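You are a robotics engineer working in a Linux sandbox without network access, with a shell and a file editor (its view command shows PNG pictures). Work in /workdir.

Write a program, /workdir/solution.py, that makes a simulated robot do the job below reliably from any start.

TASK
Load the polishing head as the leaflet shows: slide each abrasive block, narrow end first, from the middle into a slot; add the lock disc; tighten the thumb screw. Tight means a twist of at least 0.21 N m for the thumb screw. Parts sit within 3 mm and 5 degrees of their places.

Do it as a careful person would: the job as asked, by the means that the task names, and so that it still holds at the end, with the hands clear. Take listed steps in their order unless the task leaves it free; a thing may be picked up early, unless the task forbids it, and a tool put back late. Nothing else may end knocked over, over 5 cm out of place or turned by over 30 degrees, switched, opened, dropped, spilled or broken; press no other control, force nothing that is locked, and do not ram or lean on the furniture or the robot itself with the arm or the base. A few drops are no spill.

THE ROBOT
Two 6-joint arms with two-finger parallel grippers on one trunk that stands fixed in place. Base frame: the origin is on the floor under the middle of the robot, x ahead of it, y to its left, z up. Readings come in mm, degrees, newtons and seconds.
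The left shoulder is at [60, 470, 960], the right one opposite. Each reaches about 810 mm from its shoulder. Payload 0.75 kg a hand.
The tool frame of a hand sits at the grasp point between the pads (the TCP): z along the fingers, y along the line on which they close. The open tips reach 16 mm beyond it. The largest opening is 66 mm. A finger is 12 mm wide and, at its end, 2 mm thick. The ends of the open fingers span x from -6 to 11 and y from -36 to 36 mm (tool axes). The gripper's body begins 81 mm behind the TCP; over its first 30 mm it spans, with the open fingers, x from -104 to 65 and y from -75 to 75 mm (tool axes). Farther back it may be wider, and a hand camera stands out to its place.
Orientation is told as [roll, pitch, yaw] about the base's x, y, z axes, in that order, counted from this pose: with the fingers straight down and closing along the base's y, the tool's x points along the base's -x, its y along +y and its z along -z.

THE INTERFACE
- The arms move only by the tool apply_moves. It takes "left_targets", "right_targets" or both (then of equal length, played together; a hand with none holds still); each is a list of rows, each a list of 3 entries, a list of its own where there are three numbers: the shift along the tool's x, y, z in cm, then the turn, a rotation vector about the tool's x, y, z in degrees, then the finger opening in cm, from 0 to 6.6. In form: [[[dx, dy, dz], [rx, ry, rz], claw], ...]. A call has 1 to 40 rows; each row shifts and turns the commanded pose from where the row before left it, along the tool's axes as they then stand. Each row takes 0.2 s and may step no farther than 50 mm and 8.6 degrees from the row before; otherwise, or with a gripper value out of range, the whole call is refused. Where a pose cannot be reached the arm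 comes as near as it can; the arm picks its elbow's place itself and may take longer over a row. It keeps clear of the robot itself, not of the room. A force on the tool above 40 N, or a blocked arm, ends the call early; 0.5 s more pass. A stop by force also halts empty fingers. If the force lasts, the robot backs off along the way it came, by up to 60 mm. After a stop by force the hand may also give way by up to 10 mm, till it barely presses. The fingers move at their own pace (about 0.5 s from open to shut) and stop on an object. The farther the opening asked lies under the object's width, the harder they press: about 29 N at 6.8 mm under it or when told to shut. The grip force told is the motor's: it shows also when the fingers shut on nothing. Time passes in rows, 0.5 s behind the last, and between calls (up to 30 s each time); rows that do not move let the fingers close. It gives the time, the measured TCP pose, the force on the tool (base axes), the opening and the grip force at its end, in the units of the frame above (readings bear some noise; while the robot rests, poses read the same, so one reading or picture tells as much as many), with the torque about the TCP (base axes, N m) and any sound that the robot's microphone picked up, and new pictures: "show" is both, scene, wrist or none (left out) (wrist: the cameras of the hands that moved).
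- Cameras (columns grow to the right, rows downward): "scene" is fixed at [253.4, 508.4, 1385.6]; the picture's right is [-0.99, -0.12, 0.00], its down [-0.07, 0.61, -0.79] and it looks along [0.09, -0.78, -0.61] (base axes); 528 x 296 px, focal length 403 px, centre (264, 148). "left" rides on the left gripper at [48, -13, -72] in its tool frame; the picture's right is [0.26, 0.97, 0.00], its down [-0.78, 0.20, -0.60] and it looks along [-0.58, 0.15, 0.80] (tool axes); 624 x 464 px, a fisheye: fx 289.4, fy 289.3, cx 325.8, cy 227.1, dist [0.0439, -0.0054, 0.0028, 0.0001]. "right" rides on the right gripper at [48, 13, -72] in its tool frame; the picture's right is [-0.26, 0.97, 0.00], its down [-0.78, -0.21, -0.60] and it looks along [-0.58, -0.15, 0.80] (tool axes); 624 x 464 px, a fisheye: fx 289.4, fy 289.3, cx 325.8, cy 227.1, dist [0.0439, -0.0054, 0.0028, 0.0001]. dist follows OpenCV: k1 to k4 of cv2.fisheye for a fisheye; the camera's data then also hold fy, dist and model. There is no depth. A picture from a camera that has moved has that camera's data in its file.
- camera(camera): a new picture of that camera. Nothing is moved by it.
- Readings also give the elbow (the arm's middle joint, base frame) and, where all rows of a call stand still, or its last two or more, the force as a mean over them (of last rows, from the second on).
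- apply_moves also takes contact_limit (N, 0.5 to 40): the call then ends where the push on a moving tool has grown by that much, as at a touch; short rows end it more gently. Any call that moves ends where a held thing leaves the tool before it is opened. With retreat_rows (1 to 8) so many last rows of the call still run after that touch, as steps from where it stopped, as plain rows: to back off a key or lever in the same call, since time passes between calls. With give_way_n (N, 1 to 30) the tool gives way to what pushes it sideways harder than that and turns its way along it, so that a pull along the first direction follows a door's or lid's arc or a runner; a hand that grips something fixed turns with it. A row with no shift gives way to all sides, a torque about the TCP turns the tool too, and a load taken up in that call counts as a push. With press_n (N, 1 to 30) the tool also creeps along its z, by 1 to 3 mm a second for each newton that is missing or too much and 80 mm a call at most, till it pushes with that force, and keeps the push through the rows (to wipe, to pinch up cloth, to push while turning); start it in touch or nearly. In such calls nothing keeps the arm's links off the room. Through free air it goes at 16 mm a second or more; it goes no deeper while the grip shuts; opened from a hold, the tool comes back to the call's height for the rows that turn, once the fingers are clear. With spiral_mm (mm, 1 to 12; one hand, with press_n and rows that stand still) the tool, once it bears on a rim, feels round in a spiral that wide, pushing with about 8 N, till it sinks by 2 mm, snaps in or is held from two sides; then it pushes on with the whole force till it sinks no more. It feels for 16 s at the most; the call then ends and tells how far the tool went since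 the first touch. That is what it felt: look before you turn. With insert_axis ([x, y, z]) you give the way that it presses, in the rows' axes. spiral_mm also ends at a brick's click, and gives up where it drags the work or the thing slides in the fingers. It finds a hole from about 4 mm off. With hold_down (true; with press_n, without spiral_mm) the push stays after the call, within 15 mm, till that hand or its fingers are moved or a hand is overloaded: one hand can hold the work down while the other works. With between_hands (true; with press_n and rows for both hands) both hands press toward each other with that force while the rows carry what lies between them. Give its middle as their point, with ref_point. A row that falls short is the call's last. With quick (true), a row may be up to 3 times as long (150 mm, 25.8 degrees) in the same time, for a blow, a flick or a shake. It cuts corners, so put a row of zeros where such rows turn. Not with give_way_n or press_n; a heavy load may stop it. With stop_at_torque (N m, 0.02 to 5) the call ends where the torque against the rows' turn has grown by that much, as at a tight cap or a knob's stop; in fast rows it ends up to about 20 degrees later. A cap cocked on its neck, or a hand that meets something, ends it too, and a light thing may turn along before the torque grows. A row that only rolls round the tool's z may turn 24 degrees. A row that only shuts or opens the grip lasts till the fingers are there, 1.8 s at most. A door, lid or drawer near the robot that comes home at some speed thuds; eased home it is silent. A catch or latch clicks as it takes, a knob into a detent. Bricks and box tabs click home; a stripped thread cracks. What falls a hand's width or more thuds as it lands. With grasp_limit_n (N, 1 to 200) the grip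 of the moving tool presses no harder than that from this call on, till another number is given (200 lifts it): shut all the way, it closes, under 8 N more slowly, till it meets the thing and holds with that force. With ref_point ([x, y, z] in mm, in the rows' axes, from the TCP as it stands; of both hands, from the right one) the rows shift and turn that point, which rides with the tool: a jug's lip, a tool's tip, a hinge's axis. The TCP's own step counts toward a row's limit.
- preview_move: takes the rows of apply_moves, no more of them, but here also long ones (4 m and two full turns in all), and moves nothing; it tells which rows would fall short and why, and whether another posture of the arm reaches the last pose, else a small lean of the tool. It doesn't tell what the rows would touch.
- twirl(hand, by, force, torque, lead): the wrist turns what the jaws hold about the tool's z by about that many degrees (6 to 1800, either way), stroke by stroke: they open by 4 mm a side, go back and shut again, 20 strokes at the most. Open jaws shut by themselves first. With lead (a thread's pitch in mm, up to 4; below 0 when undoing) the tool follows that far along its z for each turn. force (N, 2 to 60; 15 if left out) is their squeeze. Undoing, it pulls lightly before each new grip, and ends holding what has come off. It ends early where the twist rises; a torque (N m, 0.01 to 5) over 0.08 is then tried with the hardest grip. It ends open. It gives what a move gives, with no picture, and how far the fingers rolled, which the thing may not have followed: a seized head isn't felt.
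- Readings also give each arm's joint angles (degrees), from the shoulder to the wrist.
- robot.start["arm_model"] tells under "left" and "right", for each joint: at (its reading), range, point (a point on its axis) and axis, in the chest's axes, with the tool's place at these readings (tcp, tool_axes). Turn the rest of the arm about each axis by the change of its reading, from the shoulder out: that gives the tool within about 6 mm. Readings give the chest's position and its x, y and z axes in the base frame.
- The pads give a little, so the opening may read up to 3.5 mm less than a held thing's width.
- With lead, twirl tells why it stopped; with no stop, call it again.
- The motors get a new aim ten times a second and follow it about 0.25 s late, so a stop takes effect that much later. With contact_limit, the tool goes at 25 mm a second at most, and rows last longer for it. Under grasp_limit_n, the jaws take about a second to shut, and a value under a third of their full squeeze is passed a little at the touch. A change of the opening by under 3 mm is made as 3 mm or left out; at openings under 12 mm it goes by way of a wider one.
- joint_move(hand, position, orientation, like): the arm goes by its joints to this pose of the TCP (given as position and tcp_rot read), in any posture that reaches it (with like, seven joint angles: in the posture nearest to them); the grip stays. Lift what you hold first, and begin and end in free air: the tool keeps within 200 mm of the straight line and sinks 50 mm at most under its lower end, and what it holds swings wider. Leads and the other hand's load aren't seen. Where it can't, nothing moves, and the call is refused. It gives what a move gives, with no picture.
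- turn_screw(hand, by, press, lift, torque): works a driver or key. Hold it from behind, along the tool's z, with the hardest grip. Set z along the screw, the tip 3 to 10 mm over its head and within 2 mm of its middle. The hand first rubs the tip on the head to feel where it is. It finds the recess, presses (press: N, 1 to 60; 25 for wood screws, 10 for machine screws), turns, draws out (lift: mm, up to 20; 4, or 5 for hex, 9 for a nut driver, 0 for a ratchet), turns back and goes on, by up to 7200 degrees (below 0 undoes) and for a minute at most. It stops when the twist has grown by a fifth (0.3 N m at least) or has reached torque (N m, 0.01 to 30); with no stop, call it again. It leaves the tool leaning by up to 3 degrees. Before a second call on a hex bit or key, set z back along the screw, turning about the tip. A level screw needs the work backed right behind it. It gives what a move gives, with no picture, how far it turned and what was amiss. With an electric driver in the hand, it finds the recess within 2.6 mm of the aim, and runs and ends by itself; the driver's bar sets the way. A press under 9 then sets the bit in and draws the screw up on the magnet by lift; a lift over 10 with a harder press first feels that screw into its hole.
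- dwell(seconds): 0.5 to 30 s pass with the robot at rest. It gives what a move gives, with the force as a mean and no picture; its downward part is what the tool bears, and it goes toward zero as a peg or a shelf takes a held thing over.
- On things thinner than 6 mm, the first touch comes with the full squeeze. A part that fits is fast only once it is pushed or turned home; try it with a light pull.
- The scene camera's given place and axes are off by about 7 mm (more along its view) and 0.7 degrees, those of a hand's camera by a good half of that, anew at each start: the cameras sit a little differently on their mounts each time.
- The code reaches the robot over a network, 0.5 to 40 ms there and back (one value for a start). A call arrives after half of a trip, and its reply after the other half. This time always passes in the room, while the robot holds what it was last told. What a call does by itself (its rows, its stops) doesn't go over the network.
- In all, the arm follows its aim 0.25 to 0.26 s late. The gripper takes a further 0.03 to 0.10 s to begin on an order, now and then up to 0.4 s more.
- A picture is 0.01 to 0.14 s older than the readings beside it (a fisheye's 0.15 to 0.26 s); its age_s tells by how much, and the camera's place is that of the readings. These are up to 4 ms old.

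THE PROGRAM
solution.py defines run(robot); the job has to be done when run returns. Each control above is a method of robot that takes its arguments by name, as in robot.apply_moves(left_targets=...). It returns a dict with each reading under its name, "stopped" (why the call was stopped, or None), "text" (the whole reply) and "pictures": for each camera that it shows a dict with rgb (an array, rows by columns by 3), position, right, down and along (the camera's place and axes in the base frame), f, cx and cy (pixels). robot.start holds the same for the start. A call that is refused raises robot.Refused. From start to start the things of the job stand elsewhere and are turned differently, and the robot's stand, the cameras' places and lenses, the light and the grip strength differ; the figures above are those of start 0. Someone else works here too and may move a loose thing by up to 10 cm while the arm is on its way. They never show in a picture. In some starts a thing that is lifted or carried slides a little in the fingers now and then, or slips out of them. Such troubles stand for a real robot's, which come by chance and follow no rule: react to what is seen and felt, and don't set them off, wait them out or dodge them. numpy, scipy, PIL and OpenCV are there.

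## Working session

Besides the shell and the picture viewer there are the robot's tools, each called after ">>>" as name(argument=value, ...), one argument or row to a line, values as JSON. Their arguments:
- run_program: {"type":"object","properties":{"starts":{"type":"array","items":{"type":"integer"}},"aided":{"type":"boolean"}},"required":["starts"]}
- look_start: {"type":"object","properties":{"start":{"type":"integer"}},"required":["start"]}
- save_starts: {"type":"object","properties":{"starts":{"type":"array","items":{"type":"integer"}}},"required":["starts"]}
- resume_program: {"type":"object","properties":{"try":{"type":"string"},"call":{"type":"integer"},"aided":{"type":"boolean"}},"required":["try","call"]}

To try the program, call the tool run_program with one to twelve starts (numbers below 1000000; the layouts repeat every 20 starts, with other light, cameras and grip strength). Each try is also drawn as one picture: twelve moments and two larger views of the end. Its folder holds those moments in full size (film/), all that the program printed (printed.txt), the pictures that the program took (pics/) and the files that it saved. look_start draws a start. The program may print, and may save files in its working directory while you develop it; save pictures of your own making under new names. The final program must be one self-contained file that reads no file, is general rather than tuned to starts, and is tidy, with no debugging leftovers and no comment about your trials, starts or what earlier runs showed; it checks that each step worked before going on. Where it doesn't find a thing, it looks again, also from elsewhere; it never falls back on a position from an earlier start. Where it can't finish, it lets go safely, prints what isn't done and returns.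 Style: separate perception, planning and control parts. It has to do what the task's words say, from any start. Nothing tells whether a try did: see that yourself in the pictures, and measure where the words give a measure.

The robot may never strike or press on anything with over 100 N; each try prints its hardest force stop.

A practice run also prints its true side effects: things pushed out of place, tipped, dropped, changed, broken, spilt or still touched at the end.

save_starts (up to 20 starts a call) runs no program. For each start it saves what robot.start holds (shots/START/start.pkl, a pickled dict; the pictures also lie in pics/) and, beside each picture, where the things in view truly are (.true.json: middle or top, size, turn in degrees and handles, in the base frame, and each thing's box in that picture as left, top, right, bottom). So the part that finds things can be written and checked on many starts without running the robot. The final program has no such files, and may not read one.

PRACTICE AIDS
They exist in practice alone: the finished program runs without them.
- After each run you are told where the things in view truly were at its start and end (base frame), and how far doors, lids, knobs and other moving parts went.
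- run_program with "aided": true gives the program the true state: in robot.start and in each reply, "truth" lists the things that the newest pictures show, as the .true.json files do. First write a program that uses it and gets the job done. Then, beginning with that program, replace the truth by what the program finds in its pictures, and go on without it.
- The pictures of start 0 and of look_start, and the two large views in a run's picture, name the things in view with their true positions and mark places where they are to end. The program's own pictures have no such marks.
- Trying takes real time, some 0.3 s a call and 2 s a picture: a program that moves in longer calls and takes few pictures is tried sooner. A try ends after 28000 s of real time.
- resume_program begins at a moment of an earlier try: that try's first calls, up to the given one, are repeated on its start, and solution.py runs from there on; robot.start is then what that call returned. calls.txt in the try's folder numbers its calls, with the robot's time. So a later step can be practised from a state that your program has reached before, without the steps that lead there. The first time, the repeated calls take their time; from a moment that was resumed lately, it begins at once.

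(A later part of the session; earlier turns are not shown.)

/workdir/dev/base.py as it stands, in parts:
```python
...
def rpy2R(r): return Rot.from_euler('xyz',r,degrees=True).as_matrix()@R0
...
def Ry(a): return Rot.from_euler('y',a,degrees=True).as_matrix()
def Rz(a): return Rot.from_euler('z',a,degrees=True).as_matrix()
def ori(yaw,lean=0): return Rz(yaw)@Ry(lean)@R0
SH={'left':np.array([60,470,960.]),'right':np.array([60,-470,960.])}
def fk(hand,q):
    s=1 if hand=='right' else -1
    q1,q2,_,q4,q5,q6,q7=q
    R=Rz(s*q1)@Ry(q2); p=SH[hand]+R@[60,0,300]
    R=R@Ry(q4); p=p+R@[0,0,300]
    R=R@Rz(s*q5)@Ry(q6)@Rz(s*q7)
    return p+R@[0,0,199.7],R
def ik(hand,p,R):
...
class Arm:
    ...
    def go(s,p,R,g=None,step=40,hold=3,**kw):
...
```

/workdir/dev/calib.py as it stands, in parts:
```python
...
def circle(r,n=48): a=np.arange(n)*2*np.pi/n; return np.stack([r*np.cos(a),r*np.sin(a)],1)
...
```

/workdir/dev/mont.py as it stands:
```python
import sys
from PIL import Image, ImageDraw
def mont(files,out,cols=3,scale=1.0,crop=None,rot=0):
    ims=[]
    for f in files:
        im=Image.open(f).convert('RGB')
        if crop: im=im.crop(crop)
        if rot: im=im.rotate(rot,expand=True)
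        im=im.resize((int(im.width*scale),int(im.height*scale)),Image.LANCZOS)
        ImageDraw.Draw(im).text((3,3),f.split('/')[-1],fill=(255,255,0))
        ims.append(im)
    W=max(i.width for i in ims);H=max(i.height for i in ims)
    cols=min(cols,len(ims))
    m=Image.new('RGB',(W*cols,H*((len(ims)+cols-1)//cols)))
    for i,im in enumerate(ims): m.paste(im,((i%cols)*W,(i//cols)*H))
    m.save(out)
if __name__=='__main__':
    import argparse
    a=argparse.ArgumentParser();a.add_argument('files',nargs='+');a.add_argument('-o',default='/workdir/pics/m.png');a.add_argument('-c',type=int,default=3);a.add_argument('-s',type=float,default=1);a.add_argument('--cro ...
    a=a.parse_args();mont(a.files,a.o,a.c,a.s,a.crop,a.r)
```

View /workdir/pics/m.png

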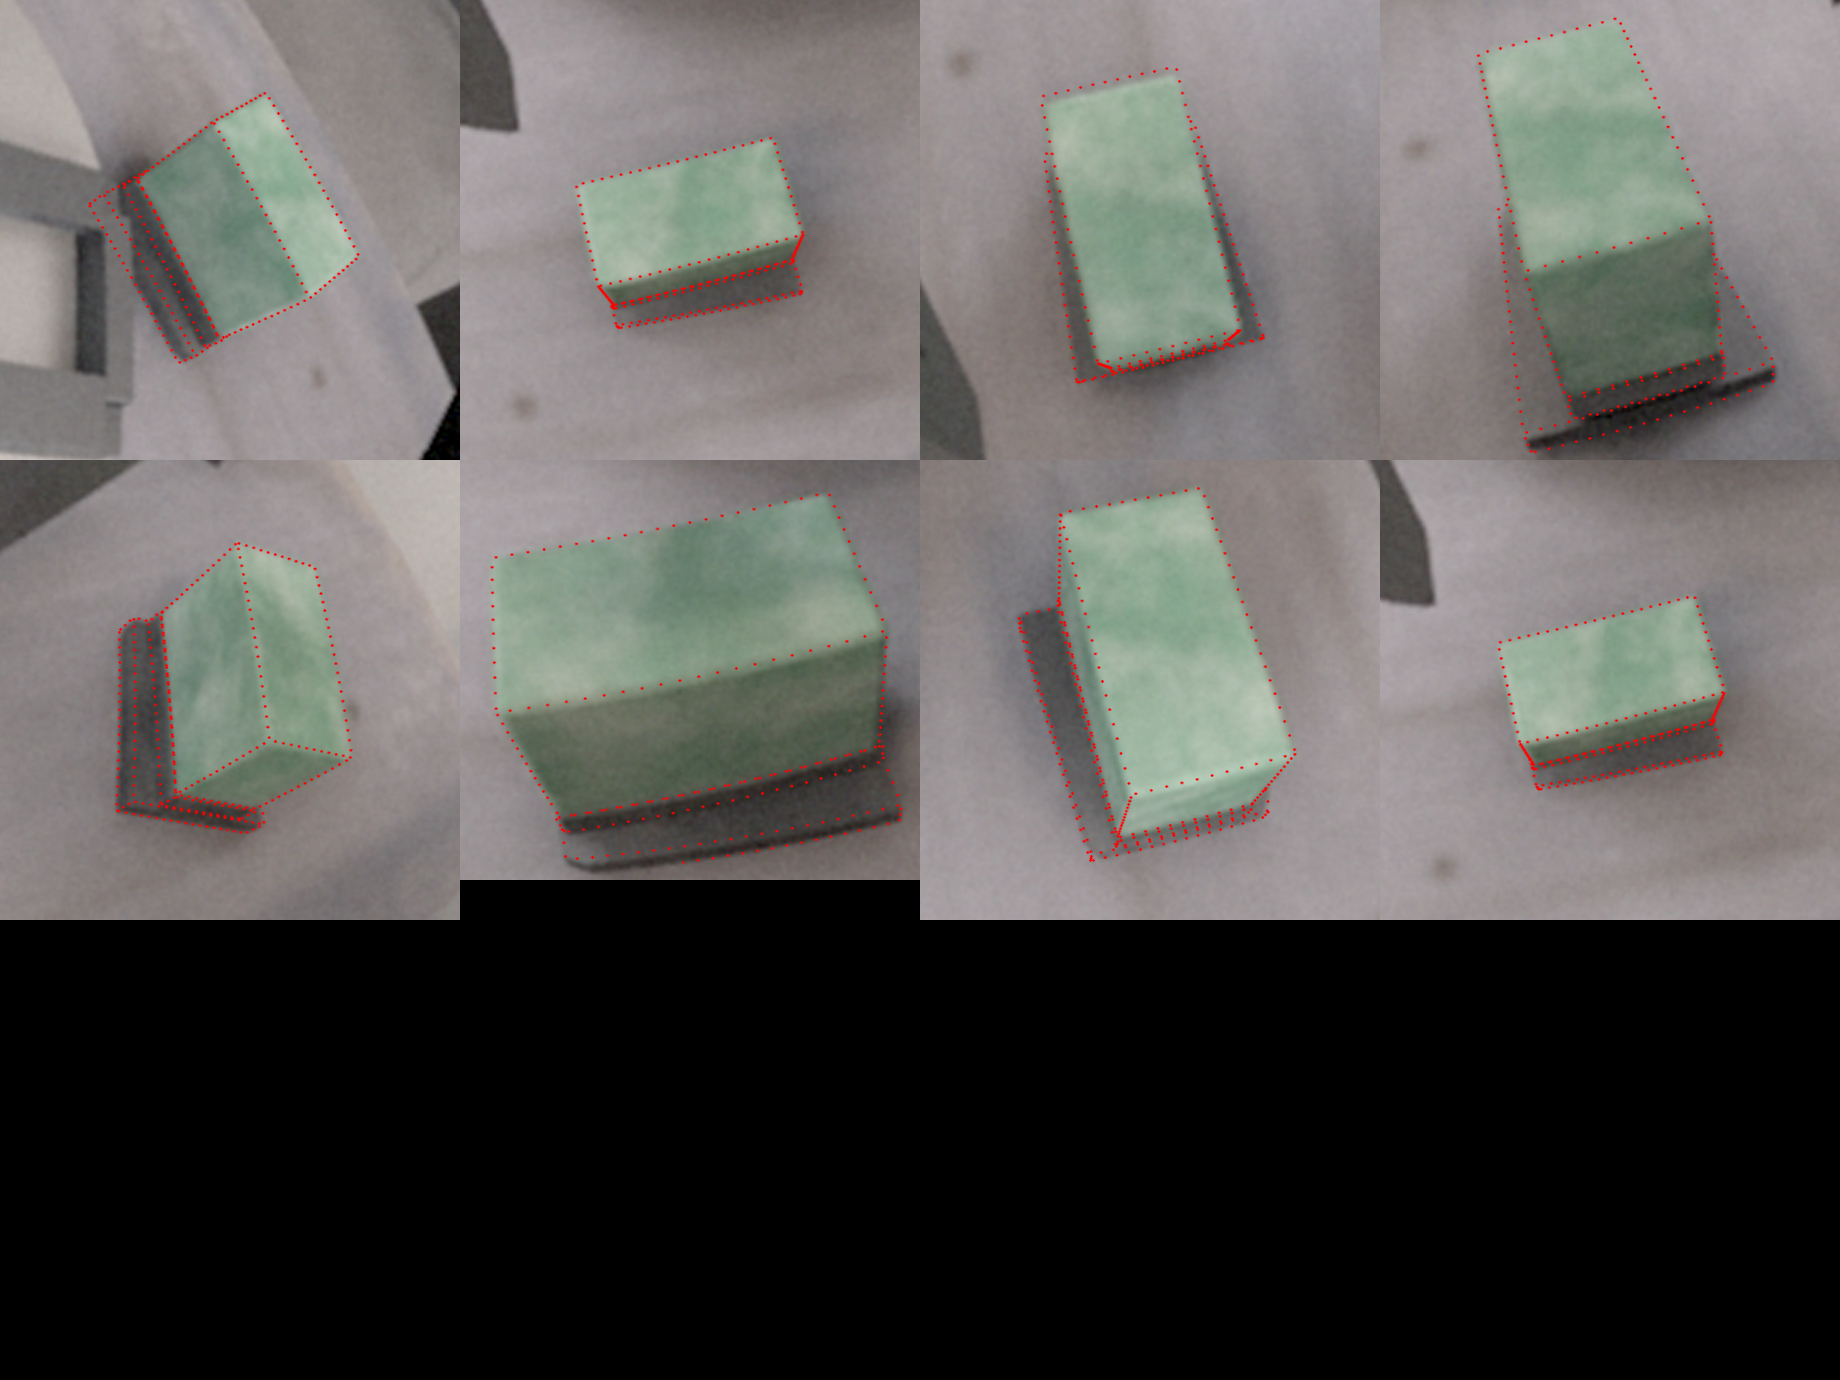

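```bash
cd /workdir/dev && cat > c3.py <<'E'
from calib import *
from scipy.optimize import least_squares
np.set_printoptions(suppress=True,linewidth=160,precision=2)
log=pickle.load(open('/workdir/runs/004_start11/log.pkl','rb'))
hp,poses=pickle.load(open('head_fit.pkl','rb'))
D=[]
for j,(R,t) in enumerate(poses):
    o=log[j+1];c=Cam(o['pictures']['right'])
    Rc=R.T@c.R;pc=R.T@(c.p-t)+[425,-210,764]   # true camera
    p,Rt=np.array(o['right_position']),rpy2R(o['right_tcp_rot'])
    q=np.array(o['right_joint angles']);qc=ik('right',o['cmd'][1],o['cmd'][2])
    D.append((q,Rt.T@(c.p-p),Rt.T@c.R,pc,Rc,qc))
    print(j,'cmd-q',(qc-q)[[0,1,3,4,5,6]],'mount',Rt.T@(c.p-p),'F',o['right_force'],o['right_wrist_torque'])
def axes(q):
    q1,q2,_,q4,q5,q6,q7=q;out=[]
    R=Rz(q1);p=SH['right'];out.append((p,R[:,2]));out.append((p,R[:,1]));R=R@Ry(q2);p=p+R@[60,0,300];e=p
    out.append((p,R[:,1]));R=R@Ry(q4);p=p+R@[0,0,300];out.append((p,R[:,2]));R=R@Rz(q5);out.append((p,R[:,1]));R=R@Ry(q6);out.append((p,R[:,2]))
    return out,e,p,R
def grav(q):
    A,e,w,R=axes(q);ms=[(0.8,(SH['right']+e)/2,2),(0.9,(e+w)/2,4),(0.9,w+R[:,2]*90,6)]
    return np.array([sum(np.cross((c-A[j][0])/1000,[0,0,-9.81*m])@A[j][1] for m,c,k in ms if j<k) for j in range(6)])
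def model(x,d,mode):
    q,mp,mR,pc,Rc,qc=d;g=grav(q);idx=[0,1,3,4,5,6]
    dq=x[:6].copy()
    if mode>=1: dq+=x[12:18]*g
    if mode>=2: dq+=x[18:24]*np.clip((qc-q)[idx]/.2,-1,1)
    if mode>=3: dq+=x[24:30]*np.tanh(g/.1)
    q2=q.copy();q2[idx]+=dq;p,R=fk('right',q2)
    return np.r_[p+R@(mp+x[6:9])-pc,np.degrees(Rot.from_matrix(R@mR@Rot.from_rotvec(np.radians(x[9:12])).as_matrix()@Rc.T).as_rotvec())*3]
for mode in range(4):
    s=least_squares(lambda x:np.r_[np.concatenate([model(x,d,mode) for d in D]),x*.1,x[9:12]*2],np.zeros(30))
    r=np.array([model(s.x,d,mode) for d in D]);print(mode,s.x.reshape(-1,6),'rms',np.sqrt((r**2).mean(0))/[1,1,1,3,3,3])
print(r/[1,1,1,3,3,3])
E
python3 c3.py
```

```text
0 cmd-q [-0.44  0.39 -0.53  0.36  0.13 -0.37] mount [ 48.36  12.64 -72.44] F [-9.9, -6.6, -0.7] [0.0, -0.16, -0.04]
1 cmd-q [-0.26 -1.1   0.76  0.17 -0.28  0.03] mount [ 48.07  12.6  -72.38] F [9.6, 5.1, -2.0] [0.01, 0.1, 0.11]
2 cmd-q [ 0.15 -0.76  0.87 -0.01 -0.43 -0.43] mount [ 48.35  12.8  -72.53] F [5.4, 3.5, -0.3] [-0.05, 0.02, -0.14]
3 cmd-q [ 0.34 -1.34  1.06 -0.02 -0.68 -0.35] mount [ 48.44  12.82 -72.57] F [9.7, 8.2, -1.0] [0.0, 0.09, -0.14]
4 cmd-q [-0.34  0.37  0.23  0.2   0.1  -0.24] mount [ 48.53  12.88 -72.2 ] F [-2.2, -1.0, 2.1] [-0.03, -0.06, -0.08]
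5 cmd-q [-0.24  0.07  0.23  0.2  -0.3   0.16] mount [ 48.22  12.67 -72.56] F [-1.7, -2.0, 2.7] [-0.09, 0.08, 0.12]
6 cmd-q [-0.24 -0.03  0.23  0.2  -0.3   0.26] mount [ 48.51  12.4  -72.54] F [-4.1, -3.8, 0.4] [0.08, -0.07, 0.09]
7 cmd-q [-0.24 -0.03  0.33  0.1  -0.1   0.16] mount [ 48.44  12.61 -72.36] F [-1.5, -0.8, 1.3] [0.03, 0.1, 0.04]
8 cmd-q [-0.14 -0.03  0.33 -0.1  -0.4   0.46] mount [ 48.16  12.95 -72.55] F [-4.1, -3.3, 1.0] [0.01, -0.13, 0.14]
9 cmd-q [-0.39 -1.    0.73  0.24 -0.15 -0.63] mount [ 48.2   12.63 -72.67] F [8.6, 6.4, -4.6] [-0.04, 0.13, -0.02]
10 cmd-q [ 0.23  0.07  0.03 -0.07 -0.15 -0.41] mount [ 48.32  12.78 -72.21] F [-9.6, -5.8, 1.4] [0.01, -0.08, -0.13]
11 cmd-q [ 0.38 -1.03  0.68 -0.37  0.02  0.82] mount [ 48.12  12.57 -72.47] F [7.4, 7.4, -3.6] [-0.09, 0.1, 0.02]
12 cmd-q [-0.26 -0.8   0.65 -0.33 -0.24  0.34] mount [ 48.68  12.65 -72.62] F [5.8, 6.3, -4.5] [-0.12, 0.05, -0.1]
13 cmd-q [-0.36  0.11 -0.09  0.24 -0.08 -0.08] mount [ 48.24  12.8  -72.34] F [-10.5, -7.1, 1.6] [0.11, -0.15, -0.03]
14 cmd-q [-0.29 -1.    0.73  0.04 -0.35 -0.33] mount [ 48.41  12.84 -72.44] F [8.8, 5.9, -3.8] [-0.08, 0.12, -0.01]
15 cmd-q [-0.27 -0.17  0.75  0.08 -0.03 -0.27] mount [ 48.56  12.84 -72.68] F [4.3, 2.2, -1.2] [-0.1, -0.06, -0.09]
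16 cmd-q [ 0.46 -1.14 -0.19 -0.1   0.13  0.66] mount [ 48.45  12.62 -72.6 ] F [1.1, -1.0, -4.5] [0.05, -0.04, 0.05]
0 [[ -1.6    1.51  -2.6    1.78   5.03  -3.42]
 [  2.72   2.83 -11.83   0.39  -0.2   -0.16]
 [  0.     0.     0.     0.     0.     0.  ]
 [  0.     0.     0.     0.     0.     0.  ]
 [  0.     0.     0.     0.     0.     0.  ]] rms [0.67 1.07 0.67 0.31 0.29 0.22]
1 [[ -1.59   2.91  -2.33   1.75   4.92  -3.43]
 [  2.55   2.78 -12.23   0.39  -0.2   -0.16]
 [  0.    -0.18  -0.07  -1.22  -0.37   0.  ]
 [  0.     0.     0.     0.     0.     0.  ]
 [  0.     0.     0.     0.     0.     0.  ]] rms [0.49 0.96 0.55 0.38 0.23 0.14]
2 [[ -1.61   2.85  -2.47   1.79   4.91  -3.46]
 [  2.59   2.79 -12.32   0.38  -0.21  -0.17]
 [ -0.    -0.17  -0.04  -1.17  -0.43  -0.  ]
 [ -0.04  -0.     0.02  -0.09   0.01  -0.11]
 [  0.     0.     0.     0.     0.     0.  ]] rms [0.46 0.93 0.53 0.36 0.21 0.19]
3 [[ -1.61   1.44  -1.26   1.8    4.92  -3.45]
 [  2.57   2.79 -12.31   0.37  -0.21  -0.16]
 [ -0.    -0.17  -0.02  -0.22  -1.11   0.  ]
 [ -0.04  -0.     0.02  -0.11   0.01  -0.11]
 [ -0.     1.44  -1.26  -0.2    0.15   0.  ]] rms [0.47 0.93 0.51 0.36 0.21 0.19]
[[-0.53 -1.    0.45  0.28 -0.11 -0.15]
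 [ 0.2  -1.15  0.66  0.31 -0.2  -0.01]
 [-0.95 -0.19 -0.16  0.01  0.23 -0.26]
 [-0.96  0.84  1.01 -0.31 -0.11 -0.5 ]
 [-0.51  0.58  0.22 -0.32 -0.12 -0.16]
 [ 0.09  0.9  -0.19 -0.25  0.09  0.07]
 [-0.06 -0.16 -0.44 -0.14 -0.01  0.12]
 [-0.49  0.51 -0.44 -0.17 -0.21  0.2 ]
 [-0.03  0.14 -0.08 -0.17 -0.11 -0.11]
 [-0.31 -0.69 -0.08  0.23 -0.22  0.04]
 [ 0.19 -1.84 -0.18  0.51 -0.17 -0.21]
 [-0.13  1.72 -0.71 -0.72 -0.01 -0.29]
 [-0.2   1.23 -0.56 -0.67 -0.3  -0.1 ]
 [-0.73 -0.61 -0.36  0.13  0.1  -0.08]
 [-0.08  0.28 -0.36  0.22 -0.18 -0.  ]
 [ 0.59 -1.18 -1.    0.53 -0.61 -0.04]
 [ 0.06  0.37  0.46 -0.08 -0.07 -0.  ]]
```

```bash
cd /workdir && cat > dev/exp2.py <<'E'
def run(robot):
    log=[]
    L=Arm(robot,'left',log);R=Arm(robot,'right',log)
    L.go([300,380,1000],ori(0))
    H=np.array([475,-160,0.])
    R.go(H+[0,0,900],ori(30,0),show='wrist')
    print(robot.preview_move(right_targets=[[[0,0,0],[0,0,0],6.6]])['text'])
    for g in (6.6,4.4,3.2,2.2,1.0,0):
        R.go(H+[0,0,800],ori(30,10),g=g,show='wrist',hold=6)
    R.go(H+[0,0,830],ori(30,0),g=6.6)
    q0=ik('right',R.p,R.R)
    seq=list(np.arange(0,2.01,.25))+list(np.arange(1.75,-2.01,-.25))+list(np.arange(-1.75,2.01,.25))+[-2,2,0,-2,0,2,-1,1,-.5,.5,0]
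    for s in seq:
        R.go(*fk('right',q0+s*np.array([1,1,0,-1,1,1,1])),hold=2)
    for k in range(3):
        o=robot.dwell(seconds=2);print(o['right_joint angles'],o['right_position'])
    o=robot.joint_move(hand='right',position=[450,-160,860],orientation=[0,0,-60]);print(o['text'])
    R.p=np.array([450,-160,860.]);R.R=ori(-60)
    R.go(R.p,R.R)
    R.go(H+[0,0,830],ori(0,0))
    R.go(H+[0,0,860],ori(0,0))
    R.go(H+[0,0,830],ori(0,0))
    o=robot.apply_moves(right_targets=[[[0,0,1],[0,0,0],6.6]]*9,contact_limit=4);print(o['text'])
    print(robot.preview_move(right_targets=[[[0,0,0],[0,0,0],6.6]])['text'])
    o=robot.apply_moves(right_targets=[[[0,0,0],[0,0,0],6.6]]*3);print(o['right_position'],o['right_force'])
    o=robot.apply_moves(right_targets=[[[0,0,-1],[0,0,0],6.6]]*5+[[[0,0,0],[0,0,0],6.6]]*2);print(o['right_position'],o['right_force'])
    pickle.dump(log,open('log.pkl','wb'))
E
cat dev/base.py dev/exp2.py > solution.py
```

```text
(no output)
```

>>> run_program(
  starts=[9],
)

```text
start 9: the program ran to its end; ended at 102 s after 74 calls; force stops 0; side effects: none; picture: runs/005_start9/film.png
truly, at the start (base frame, mm): abrasive block middle [288.0, 96.0, 740.0], turned -74.0 degrees; abrasive block middle [305.0, 14.0, 740.0], turned -33.0 degrees; abrasive block middle [285.0, -85.0, 740.0], turned -99.0 degrees; abrasive block middle [332.0, -183.0, 740.0], turned -13.0 degrees; abrasive block middle [295.0, -277.0, 740.0], turned 9.0 degrees; abrasive block middle [341.0, -336.0, 740.0], turned -7.0 degrees; lock disc middle [415.0, 5.0, 729.0], turned -82.0 degrees; thumb screw middle [400.0, 124.0, 744.0], turned -105.0 degrees; screw holder middle [400.0, 124.0, 734.0], turned -102.0 degrees; polishing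 head middle [475.0, -160.0, 746.0], turned -90.0 degrees; laid stone strip middle [553.0, 52.0, 728.0], turned 44.0 degrees; laid stone strip middle [566.0, 104.0, 728.0], turned -46.0 degrees; laid stone strip middle [577.0, 51.0, 728.0], turned 44.0 degrees; laid stone strip middle [555.0, 157.0, 728.0], turned 44.0 degrees; laid stone strip middle [590.0, 104.0, 728.0], turned -46.0 degrees; laid stone strip middle [601.0, 51.0, 728.0], turned 44.0 degrees
truly, at the end (base frame, mm): abrasive block middle [288.0, 96.0, 740.0], turned -74.0 degrees; abrasive block middle [305.0, 14.0, 740.0], turned -33.0 degrees; abrasive block middle [285.0, -85.0, 740.0], turned -99.0 degrees; abrasive block middle [332.0, -183.0, 740.0], turned -13.0 degrees; abrasive block middle [295.0, -277.0, 740.0], turned 9.0 degrees; abrasive block middle [341.0, -336.0, 740.0], turned -7.0 degrees; lock disc middle [415.0, 5.0, 729.0], turned -82.0 degrees; thumb screw middle [400.0, 124.0, 744.0], turned -105.0 degrees; polishing head middle [475.0, -160.0, 746.0], turned -90.0 degrees; laid stone strip middle [553.0, 52.0, 728.0], turned 44.0 degrees; leaflet middle [722.0, -196.0, 853.0], turned -88.0 degrees; laid stone strip middle [577.0, 51.0, 728.0], turned 44.0 degrees; laid stone strip middle [601.0, 51.0, 728.0], turned 44.0 degrees; laid stone strip middle [624.0, 50.0, 728.0], turned 44.0 degrees; laid stone strip middle [648.0, 50.0, 728.0], turned 44.0 degrees; laid stone strip middle [566.0, 104.0, 728.0], turned -46.0 degrees
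] [473.3, -160.6, 823.5]
[36.9, 42.0, 0.0, 71.5, -0.1, 67.6, 6.7] [473.6, -160.7, 823.9]
[36.8, 42.0, 0.0, 71.4, -0.1, 67.6, 6.7] [473.9, -160.4, 824.2]
time_s: 89.6
left_position: [299.0, 378.1, 1000.4]
left_tcp_rot: [-0.7, 0.0, 0.3]
left_force: [1.5, -0.1, -0.1]
left_wrist_torque: [0.0, 0.0, 0.02]
left_gripper_width: 66.0
left_gripper_force: 0.0
left_joint angles: [20.6, -18.4, 0.0, 120.6, 0.7, 77.6, 20.7]
left_elbow: [23.9, 482.9, 1263.1]
right_position: [448.1, -164.2, 843.1]
right_tcp_rot: [-1.8, -0.4, -59.9]
right_force: [10.2, 7.8, -2.9]
right_wrist_torque: [-0.05, 0.1, 0.07]
right_gripper_width: 66.0
right_gripper_force: 0.0
right_joint angles: [38.3, 36.6, 0.0, 77.4, -0.1, 67.8, 98.2]
right_elbow: [238.1, -329.0, 1165.2]
chest position: [-0.1, -0.1, 959.9]
chest axes: [[1.0, 0.0, 0.0], [0.0, 1.0, 0.0], [0.0, 0.0, 1.0]]
61 go [ 450. -160.  860.] [  0.   0. -60.] -> err [ -2.4  -3.8 -16.8] [-1.1  1.5 -0. ] F [7.8, 6.6, -2.1] q [38.3, 36.6, 0.0, 77.5, 0.1, 67.8, 98.2] w 66.0 None 90.9
62 go [ 475. -160.  830.] [0. 0. 0.] -> err [-5.8 -1.7 -8.9] [-0.9  1.   0. ] F [-7.5, -5.6, 0.9] q [37.0, 41.7, 0.0, 72.7, -0.1, 67.0, 37.0] w 66.0 None 93.7
63 go [ 475. -160.  860.] [0. 0. 0.] -> err [ -7.9  -2.7 -22.8] [-1.8  2.4  0. ] F [-1.5, -0.8, -4.5] q [37.0, 40.9, 0.0, 70.7, 0.1, 71.3, 37.0] w 66.0 None 95.0
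64 go [ 475. -160.  830.] [0. 0. 0.] -> err [-2.3  1.5 -4.5] [-0.4  0.6  0.1] F [1.6, 1.7, 3.2] q [37.0, 41.8, 0.0, 71.5, 0.1, 67.5, 36.9] w 66.0 None 96.3
time_s: 99.2
left_position: [299.0, 378.1, 1000.5]
left_tcp_rot: [-0.7, 0.0, 0.3]
left_force: [0.4, 0.0, 0.6]
left_wrist_torque: [-0.01, -0.01, 0.02]
left_gripper_width: 66.0
left_gripper_force: 0.0
left_joint angles: [20.6, -18.4, 0.0, 120.6, 0.7, 77.6, 20.6]
left_elbow: [23.9, 482.9, 1263.1]
right_position: [472.5, -159.4, 780.4]
right_tcp_rot: [-0.3, 0.5, 0.1]
right_force: [0.7, 0.7, 0.9]
right_wrist_torque: [-0.03, -0.09, -0.06]
right_gripper_width: 66.0
right_gripper_force: 0.1
right_joint angles: [37.0, 45.8, 0.0, 73.4, 0.1, 61.5, 36.8]
right_elbow: [265.1, -316.0, 1126.3]
right joints allow a turn about the tool's z of: [130.0, -210.0]
chest position: [-0.1, -0.1, 959.9]
chest axes: [[1.0, 0.0, 0.0], [0.0, 1.0, 0.0], [0.0, 0.0, 1.0]]
stopped in row 6 (right hand): the force on the tool changed by as much as was asked; the commanded pose now lies on the row's line, as far along as the tool got
every row is in reach
[472.3, -159.3, 780.5] [0.9, 0.5, -0.7]
[468.6, -162.0, 818.8] [-0.8, -1.0, -4.5]
```

```bash
cd /workdir/dev && cat > c4.py <<'E'
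from calib import *
np.set_printoptions(suppress=True,linewidth=160,precision=2)
log=pickle.load(open('/workdir/runs/005_start9/log.pkl','rb'))
idx=[0,1,3,4,5,6]
q0=ik('right',*log[8]['cmd'][1:])
for j,o in enumerate(log[1:],1):
    q=ik('right',np.array(o['right_position']),rpy2R(o['right_tcp_rot']));qc=ik('right',o['cmd'][1],o['cmd'][2])
    if j<13 or j%2==0 or j>48: print(j,round((qc-q0)[0],2),'cmd-q',(qc-np.array(o['right_joint angles']))[idx],'F',o['right_force'],'w',o['right_gripper_width'],o['right_gripper_force'],o['time_s'])
import os;os.makedirs('/workdir/pics/e2',exist_ok=True)
for i,o in enumerate(log):
    for c,p in o['pictures'].items(): Image.fromarray(((p['rgb']/255.)**.6*255).astype('uint8')).save(f'/workdir/pics/e2/{i:02d}.png')
E
python3 c4.py; cd ..; python3 dev/mont.py pics/e2/0[2457].png -c 2 -s 1.5 -r 180
```

```text
1 0.0 cmd-q [ 0.16  0.39 -0.89  0.2  -0.   -0.54] F [-11.4, -9.2, -1.2] w 66.0 0.1 5.3
2 -0.42 cmd-q [-0.26  0.27 -0.74  0.42  0.21 -0.36] F [-9.2, -6.7, 1.8] w 66.0 0.1 7.7
3 -0.42 cmd-q [-0.16  0.27 -0.74  0.42  0.31 -0.26] F [-6.5, -3.8, 1.6] w 43.9 0.0 9.9
4 -0.42 cmd-q [-0.16 -0.03 -0.24  0.32 -0.19 -0.06] F [-5.4, -2.7, 1.5] w 32.0 0.1 12.0
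5 -0.42 cmd-q [-0.16 -0.03 -0.14  0.22 -0.19  0.04] F [-6.6, -3.6, 1.0] w 22.1 0.1 14.2
6 -0.42 cmd-q [-0.06 -0.13 -0.24  0.12 -0.09  0.14] F [-1.5, -0.9, 1.8] w 9.9 0.0 16.4
7 -0.42 cmd-q [-0.06 -0.03 -0.24  0.32  0.21  0.14] F [3.1, 3.2, 0.8] w 0.0 25.1 18.5
8 0.0 cmd-q [ 0.16 -1.44  0.4   0.4  -0.26  0.06] F [12.3, 8.7, -3.0] w 66.0 0.0 20.1
9 0.0 cmd-q [ 0.16 -1.34  0.3   0.4  -0.26  0.06] F [11.8, 7.0, -2.3] w 66.0 0.0 21.2
10 0.25 cmd-q [ 0.31 -1.09  0.15  0.35 -0.31  0.21] F [-2.2, -2.2, -2.5] w 66.0 0.1 22.4
11 0.5 cmd-q [ 0.16 -0.84 -0.1   0.4  -0.26  0.26] F [-5.6, -5.0, -1.2] w 66.0 0.1 23.5
12 0.75 cmd-q [ 0.21 -0.59 -0.05  0.55 -0.21  0.31] F [-5.7, -5.9, -0.8] w 66.0 0.2 24.6
14 1.25 cmd-q [ 0.41 -0.19  0.15  0.25 -0.61  0.01] F [-11.0, -8.5, 1.3] w 66.0 0.0 26.9
16 1.75 cmd-q [ 0.31 -0.19  0.25  0.25 -0.61  0.21] F [-5.3, -3.4, 1.5] w 66.0 0.1 29.2
18 1.75 cmd-q [ 0.01 -0.29  0.35  0.25 -0.51 -0.09] F [-7.3, -5.5, 0.0] w 66.0 0.0 31.5
20 1.25 cmd-q [-0.19 -0.79  0.65  0.15 -0.31 -0.39] F [5.6, 5.7, 0.1] w 66.0 0.1 33.8
22 0.75 cmd-q [-0.19 -1.29  0.75 -0.15 -0.31  0.01] F [6.5, 5.3, -1.7] w 66.0 0.0 36.1
24 0.25 cmd-q [-0.29 -1.69  1.15  0.15 -0.71 -0.29] F [9.3, 7.5, -2.0] w 66.0 0.1 38.4
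26 -0.25 cmd-q [-0.39 -1.49  0.55  0.35 -0.21 -0.39] F [11.2, 8.5, -4.2] w 66.0 0.0 40.7
28 -0.75 cmd-q [-0.19 -1.69  1.05 -0.15 -0.81 -0.19] F [7.9, 7.5, -3.0] w 66.0 0.0 43.0
30 -1.25 cmd-q [-0.19 -1.59  0.85 -0.05 -0.41 -0.29] F [12.4, 9.3, -2.8] w 66.0 0.2 45.3
32 -1.75 cmd-q [-0.19 -1.39  0.65  0.05 -0.31 -0.09] F [10.9, 9.0, -2.6] w 66.0 0.1 47.6
34 -1.75 cmd-q [ 0.21 -1.39  0.55  0.05 -0.31  0.21] F [8.8, 6.4, -3.1] w 66.0 0.1 49.9
36 -1.25 cmd-q [ 0.21 -0.79  0.15  0.45 -0.51  0.31] F [-5.3, -4.5, -1.4] w 66.0 0.0 52.1
38 -0.75 cmd-q [ 0.31 -0.29 -0.15  0.45 -0.11  0.21] F [-6.0, -5.9, -0.5] w 66.0 0.1 54.4
40 -0.25 cmd-q [ 0.31 -0.29  0.45  0.15 -0.81  0.21] F [-6.7, -5.4, 2.0] w 66.0 0.0 56.7
42 0.25 cmd-q [ 0.21 -0.09  0.25  0.45 -0.51  0.21] F [-6.2, -5.4, 0.9] w 66.0 0.0 59.0
44 0.75 cmd-q [ 0.31  0.01  0.05  0.45 -0.31  0.41] F [-5.5, -3.9, 1.1] w 66.0 0.0 61.3
46 1.25 cmd-q [ 0.41  0.01 -0.15  0.25 -0.11  0.11] F [-7.3, -5.2, 2.4] w 66.0 0.1 63.6
48 1.75 cmd-q [ 0.21  0.01 -0.15  0.65 -0.01 -0.09] F [-7.1, -6.0, 1.5] w 66.0 0.1 65.9
49 2.0 cmd-q [ 0.36 -0.14  0.1   0.4  -0.46  0.16] F [-8.4, -7.3, 2.1] w 66.0 0.1 67.0
50 -2.0 cmd-q [ 0.06 -1.54  0.9  -0.1  -0.56 -0.14] F [11.6, 7.9, -2.8] w 66.0 0.0 68.4
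51 2.0 cmd-q [ 0.16  0.06 -0.2   0.4  -0.06  0.26] F [-9.9, -9.0, 1.3] w 66.0 0.0 69.7
52 0.0 cmd-q [ 0.26 -1.64  0.9   0.1  -0.46 -0.14] F [11.0, 8.7, -3.2] w 66.0 0.1 70.9
53 -2.0 cmd-q [ 0.16 -1.34  0.6   0.1  -0.26 -0.04] F [12.5, 7.8, -2.3] w 66.0 0.0 72.0
54 0.0 cmd-q [ 0.16  0.16 -0.5   0.5   0.04  0.36] F [-10.6, -7.4, 0.4] w 66.0 0.0 73.2
55 2.0 cmd-q [ 0.16  0.16 -0.5   0.3   0.04  0.46] F [-10.3, -8.0, 1.1] w 66.0 0.0 74.3
56 -1.0 cmd-q [ 0.26 -1.84  1.2   0.1  -0.66 -0.24] F [9.7, 7.8, -2.1] w 66.0 0.0 75.5
57 1.0 cmd-q [ 0.16 -0.14 -0.1   0.4  -0.16  0.46] F [-9.4, -7.3, 1.6] w 66.0 0.0 76.6
58 -0.5 cmd-q [-0.04 -1.64  0.8   0.   -0.36 -0.14] F [13.0, 9.4, -2.8] w 66.0 0.1 77.8
59 0.5 cmd-q [ 0.36 -0.54 -0.    0.3  -0.16  0.56] F [-7.0, -6.5, -1.6] w 66.0 0.1 78.9
60 0.0 cmd-q [-0.14 -1.04  0.5  -0.   -0.66  0.06] F [-1.7, -1.5, -3.2] w 66.0 0.1 80.0
61 1.72 cmd-q [ 0.18 -1.88 -0.15 -0.1   0.13  0.28] F [7.8, 6.6, -2.1] w 66.0 0.0 90.9
62 0.0 cmd-q [-0.24 -0.74 -0.6   0.1  -0.06 -0.24] F [-7.5, -5.6, 0.9] w 66.0 0.0 93.7
63 0.0 cmd-q [-0.24 -2.26 -0.43 -0.1  -0.2  -0.24] F [-1.5, -0.8, -4.5] w 66.0 0.1 95.0
64 0.0 cmd-q [-0.24 -0.84  0.6  -0.1  -0.56 -0.14] F [1.6, 1.7, 3.2] w 66.0 0.0 96.3
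```

View /workdir/pics/m.png

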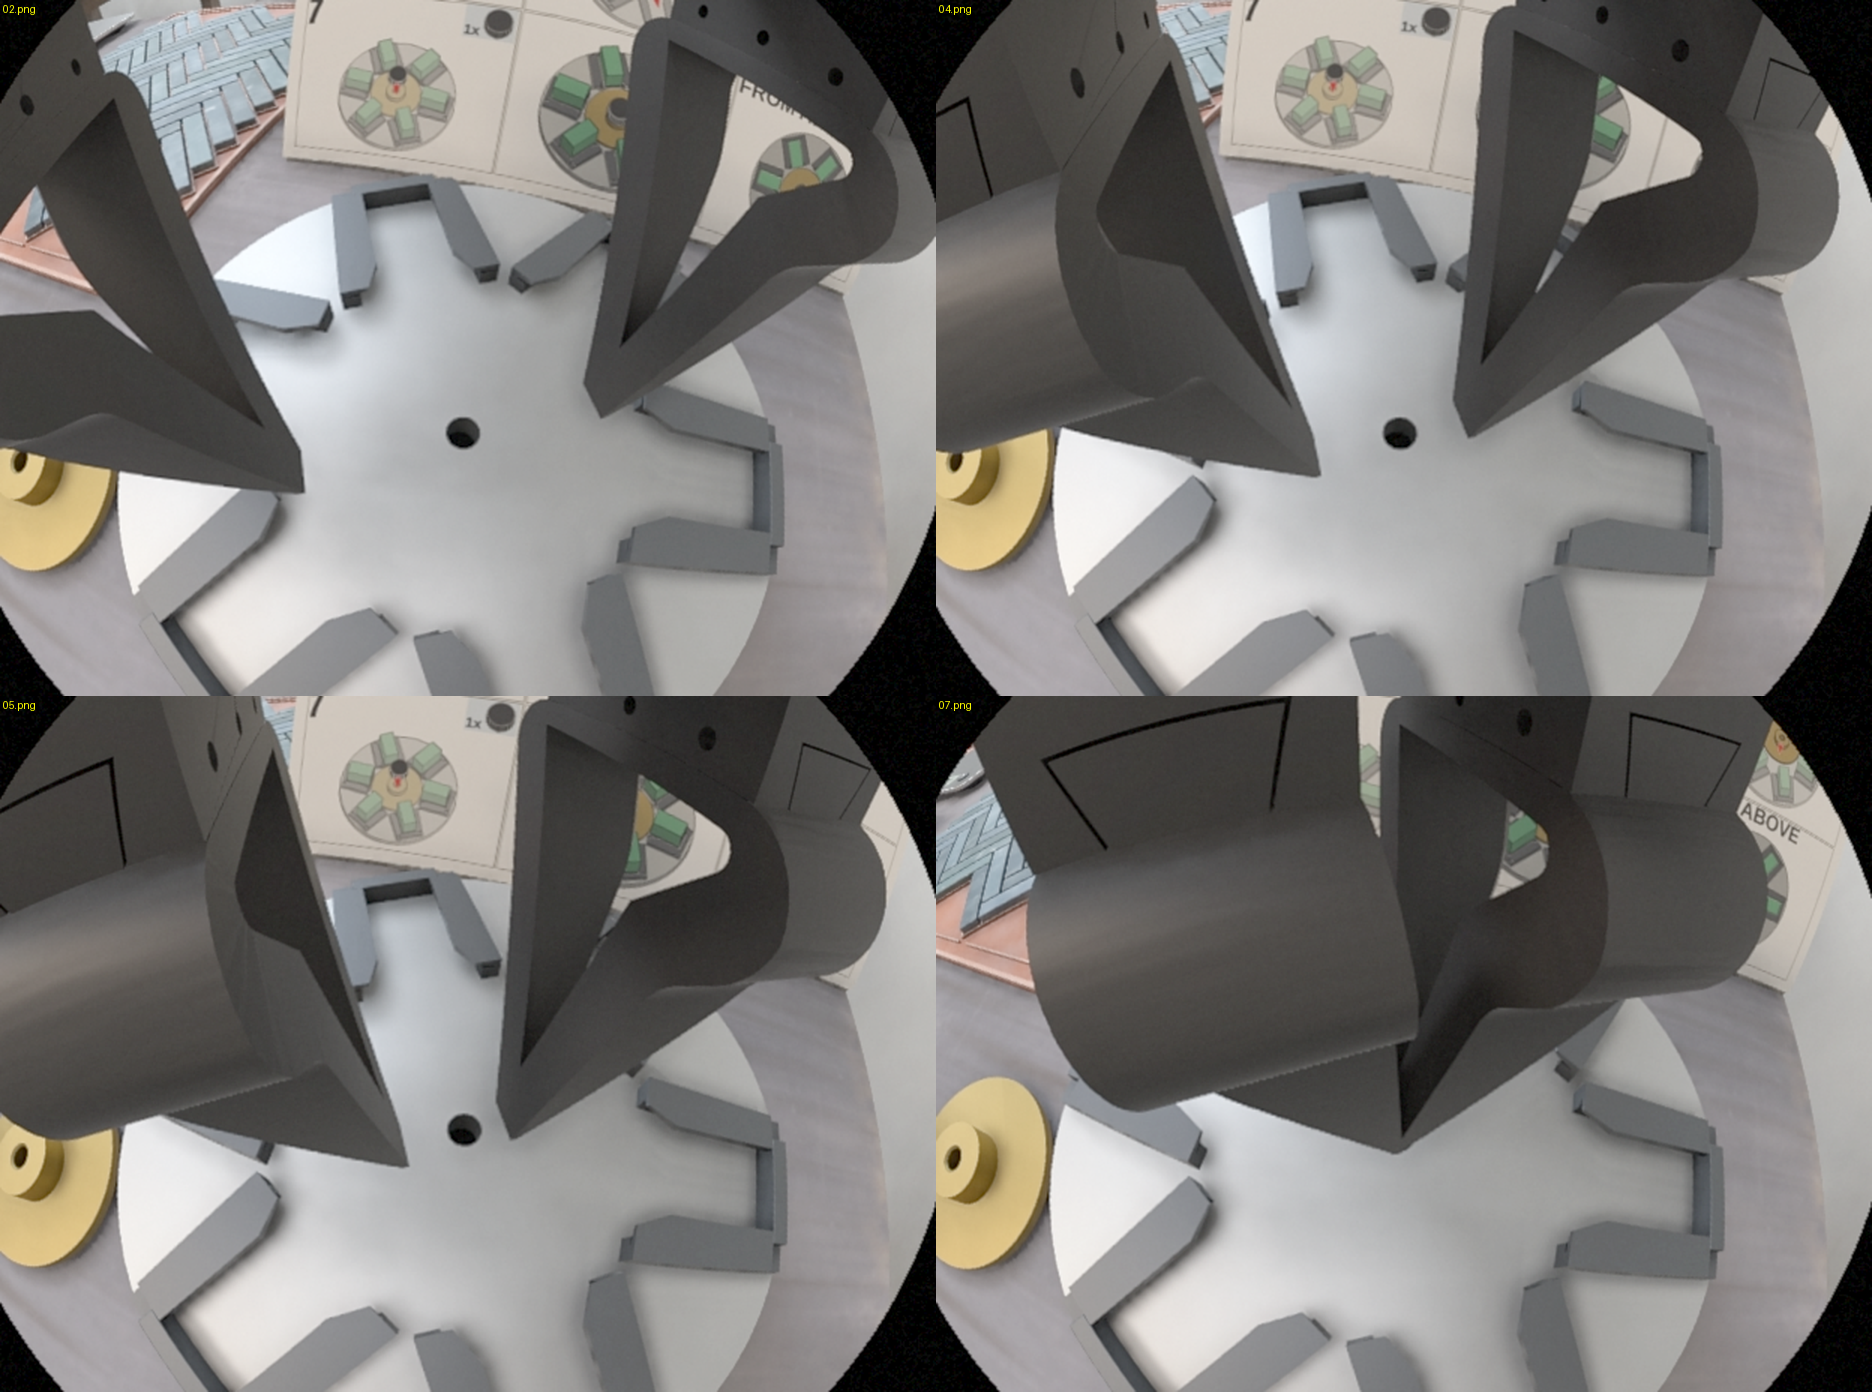

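```bash
cd /workdir && cat > dev/exp3.py <<'E'
def run(robot):
    log=[]
    L=Arm(robot,'left',log);R=Arm(robot,'right',log)
    L.go([300,380,1000],ori(0))
    H=np.array([475,-160,830.])
    R.go(H,ori(35,0))
    for k in range(6): R.go(H,ori(35,0))
    u=Rz(35)
    for ax in range(3):
        for s in list(range(1,9))+list(range(7,-9,-1))+list(range(-7,1)):
            R.go(H+u[:,ax]*s*(1,1,2)[ax],ori(35,0),hold=2)
    # decaying dither
    for tgt in (H+[20,0,0],H+[0,20,30],H+[-30,0,-20],H+[0,0,0],H+[0,0,20],H):
        R.go(tgt,ori(35,0))
        q0=ik('right',tgt,ori(35,0));pc,Rc=R.p,R.R;rows=[]
        for a in (1.5,1.5,-1.3,-1.3,1.1,1.1,-.9,-.9,.7,.7,-.5,-.5,.3,.3,-.15,0,0,0):
            pp,RR=fk('right',q0+a*np.array([.5,1,0,-1,.5,.5,.6]))
            rows.append([list(Rc.T@(pp-pc)/10),list(np.degrees(Rot.from_matrix(Rc.T@RR).as_rotvec())),6.6]);pc,Rc=pp,RR
        robot.apply_moves(right_targets=rows)
        R.go(tgt,ori(35,0))
    pickle.dump(log,open('log.pkl','wb'))
E
cat dev/base.py dev/exp3.py > solution.py
```

```text
(no output)
```

>>> run_program(
  starts=[9],
)

```text
start 9: the program ran to its end; ended at 165 s after 122 calls; force stops 0; side effects: none; picture: runs/006_start9/film.png
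truly, at the start (base frame, mm): abrasive block middle [288.0, 96.0, 740.0], turned -74.0 degrees; abrasive block middle [305.0, 14.0, 740.0], turned -33.0 degrees; abrasive block middle [285.0, -85.0, 740.0], turned -99.0 degrees; abrasive block middle [332.0, -183.0, 740.0], turned -13.0 degrees; abrasive block middle [295.0, -277.0, 740.0], turned 9.0 degrees; abrasive block middle [341.0, -336.0, 740.0], turned -7.0 degrees; lock disc middle [415.0, 5.0, 729.0], turned -82.0 degrees; thumb screw middle [400.0, 124.0, 744.0], turned -105.0 degrees; screw holder middle [400.0, 124.0, 734.0], turned -102.0 degrees; polishing head middle [475.0, -160.0, 746.0], turned -90.0 degrees; laid stone strip middle [553.0, 52.0, 728.0], turned 44.0 degrees; laid stone strip middle [566.0, 104.0, 728.0], turned -46.0 degrees; laid stone strip middle [577.0, 51.0, 728.0], turned 44.0 degrees; laid stone strip middle [555.0, 157.0, 728.0], turned 44.0 degrees; laid stone strip middle [590.0, 104.0, 728.0], turned -46.0 degrees; laid stone strip middle [601.0, 51.0, 728.0], turned 44.0 degrees
truly, at the end (base frame, mm): abrasive block middle [288.0, 96.0, 740.0], turned -74.0 degrees; abrasive block middle [305.0, 14.0, 740.0], turned -33.0 degrees; abrasive block middle [285.0, -85.0, 740.0], turned -99.0 degrees; abrasive block middle [332.0, -183.0, 740.0], turned -13.0 degrees; abrasive block middle [295.0, -277.0, 740.0], turned 9.0 degrees; abrasive block middle [341.0, -336.0, 740.0], turned -7.0 degrees; lock disc middle [415.0, 5.0, 729.0], turned -82.0 degrees; thumb screw middle [400.0, 124.0, 744.0], turned -105.0 degrees; polishing head middle [475.0, -160.0, 746.0], turned -90.0 degrees; laid stone strip middle [553.0, 52.0, 728.0], turned 44.0 degrees; leaflet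 middle [722.0, -196.0, 853.0], turned -88.0 degrees; laid stone strip middle [577.0, 51.0, 728.0], turned 44.0 degrees; laid stone strip middle [601.0, 51.0, 728.0], turned 44.0 degrees; laid stone strip middle [624.0, 50.0, 728.0], turned 44.0 degrees; laid stone strip middle [648.0, 50.0, 728.0], turned 44.0 degrees; laid stone strip middle [566.0, 104.0, 728.0], turned -46.0 degrees
 0.0, 71.7, -0.4, 66.8, 1.6] w 66.0 None 120.1
101 go [ 475. -160.  826.] [ 0.  0. 35.] -> err [-1.  -2.9 -8.9] [-1.1  0.8  0.1] F [1.3, 0.2, -4.3] q [36.7, 42.7, 0.0, 71.7, -0.4, 67.1, 1.7] w 66.0 None 121.2
102 go [ 475. -160.  828.] [ 0.  0. 35.] -> err [ -1.5  -3.2 -10.6] [-1.2  1.   0.1] F [2.9, 1.9, -4.0] q [36.7, 42.6, 0.0, 71.6, -0.4, 67.3, 1.7] w 66.0 None 122.3
103 go [ 475. -160.  830.] [ 0.  0. 35.] -> err [ -2.   -3.4 -12.3] [-1.3  1.2  0.1] F [3.2, 2.7, -4.5] q [36.7, 42.6, 0.0, 71.6, -0.4, 67.5, 1.7] w 66.0 None 123.5
104 go [ 495. -160.  830.] [ 0.  0. 35.] -> err [-2.3  0.5 -0.6] [-0.5  0.2  0. ] F [-12.7, -7.8, 0.8] q [35.8, 44.5, 0.0, 65.7, -0.4, 70.4, 0.9] w 66.0 None 124.8
105 go [ 495. -160.  830.] [ 0.  0. 35.] -> err [ 0.1  0.8 -5. ] [-0.4  0.4  0.1] F [8.2, 6.0, -0.1] q [35.6, 45.4, 0.0, 64.8, -0.1, 70.4, 0.5] w 66.0 None 130.3
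106 go [ 475. -140.  860.] [ 0.  0. 35.] -> err [ -1.4  -1.6 -13.8] [-1.1  1.1  0.1] F [3.6, 2.9, -4.2] q [38.5, 43.0, 0.0, 65.0, -0.2, 73.5, 3.4] w 66.0 None 131.9
107 go [ 475. -140.  860.] [ 0.  0. 35.] -> err [ 0.4 -2.4 -4.4] [-0.8  0.5 -0.1] F [-1.8, -2.2, -0.6] q [38.4, 42.1, 0.0, 64.8, -0.3, 74.0, 3.5] w 66.0 None 137.4
108 go [ 445. -160.  810.] [ 0.  0. 35.] -> err [ 1.1 -2.9 -7.5] [-1.   0.7 -0.1] F [10.6, 7.7, -3.7] q [38.7, 39.8, 0.0, 80.3, -0.4, 61.1, 3.9] w 66.0 None 138.9
109 go [ 445. -160.  810.] [ 0.  0. 35.] -> err [ 0.  -0.2 -5. ] [-0.5  0.4  0.2] F [6.5, 7.4, -2.8] q [38.9, 39.4, 0.0, 80.5, -0.2, 60.8, 3.7] w 66.0 None 144.4
110 go [ 475. -160.  830.] [ 0.  0. 35.] -> err [-1.7 -0.3  0.9] [-0.3  0.2 -0.2] F [-11.6, -7.0, 1.3] q [36.9, 40.9, 0.0, 72.1, -0.1, 67.4, 2.1] w 66.0 None 145.8
111 go [ 475. -160.  830.] [ 0.  0. 35.] -> err [-0.4 -0.2 -3.1] [-0.5  0.3  0. ] F [-2.0, -1.6, 0.1] q [36.8, 41.6, 0.0, 71.6, -0.2, 67.4, 1.9] w 66.0 None 151.2
112 go [ 475. -160.  850.] [ 0.  0. 35.] -> err [ -2.9  -2.2 -15.4] [-1.3  1.3  0. ] F [-0.9, -0.2, -5.5] q [36.8, 41.2, 0.0, 70.7, -0.2, 69.9, 1.9] w 66.0 None 152.6
113 go [ 475. -160.  850.] [ 0.  0. 35.] -> err [ 1.5 -1.1 -5.2] [-0.4  0.2  0.1] F [4.9, 3.5, -0.5] q [36.6, 40.3, 0.0, 70.3, -0.2, 69.8, 1.6] w 66.0 None 158.1
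114 go [ 475. -160.  830.] [ 0.  0. 35.] -> err [ 2.6 -0.4  2.4] [-0.  -0.3  0.1] F [-3.1, -2.3, 2.1] q [36.6, 41.1, 0.0, 71.4, -0.2, 67.3, 1.6] w 66.0 None 159.4
115 go [ 475. -160.  830.] [ 0.  0. 35.] -> err [-0.7 -1.  -4.6] [-0.8  0.6  0.1] F [1.2, 0.3, -0.6] q [36.8, 41.9, 0.0, 71.5, -0.3, 67.6, 1.8] w 66.0 None 164.9
```

```bash
cd /workdir/dev && cat > c5.py <<'E'
from calib import *
np.set_printoptions(suppress=True,linewidth=160,precision=2)
log=pickle.load(open('/workdir/runs/006_start9/log.pkl','rb'))
H=np.array([475,-160,830.]);u=Rz(35)
C=np.array([u.T@(o['cmd'][1]-H) for o in log[1:104]]);M=np.array([u.T@(o['right_position']-H) for o in log[1:104]]);F=np.array([u.T@o['right_force'] for o in log[1:104]])
Q=np.array([ik('right',*o['cmd'][1:])-o['right_joint angles'] for o in log[1:104]])
im=np.full((1200,1600,3),255,'uint8')
def pl(v,y0,sc,col):
    pts=np.c_[np.arange(len(v))*15+20,y0-v*sc].astype(int);cv2.polylines(im,[pts],False,col,1,cv2.LINE_AA)
    for p in pts: cv2.circle(im,tuple(p),2,col,-1)
for a,y0 in enumerate((130,380,680)):
    cv2.line(im,(0,y0),(1600,y0),(200,200,200));pl(C[:,a],y0,10,(0,0,0));pl(M[:,a],y0,10,(255,0,0));pl(F[:,a],y0,10,(0,160,255))
cv2.line(im,(0,1000),(1600,1000),(200,200,200))
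for j,col in zip((0,1,3,5),((0,0,0),(255,0,0),(0,180,0),(0,0,255))): pl(Q[:,j],1000,80,col)
Image.fromarray(im).save('/workdir/pics/m.png')
E
python3 c5.py; python3 -c "import matplotlib" 
```

```text
Traceback (most recent call last):
  File "<string>", line 1, in <module>
    import matplotlib
ModuleNotFoundError: No module named 'matplotlib'
```

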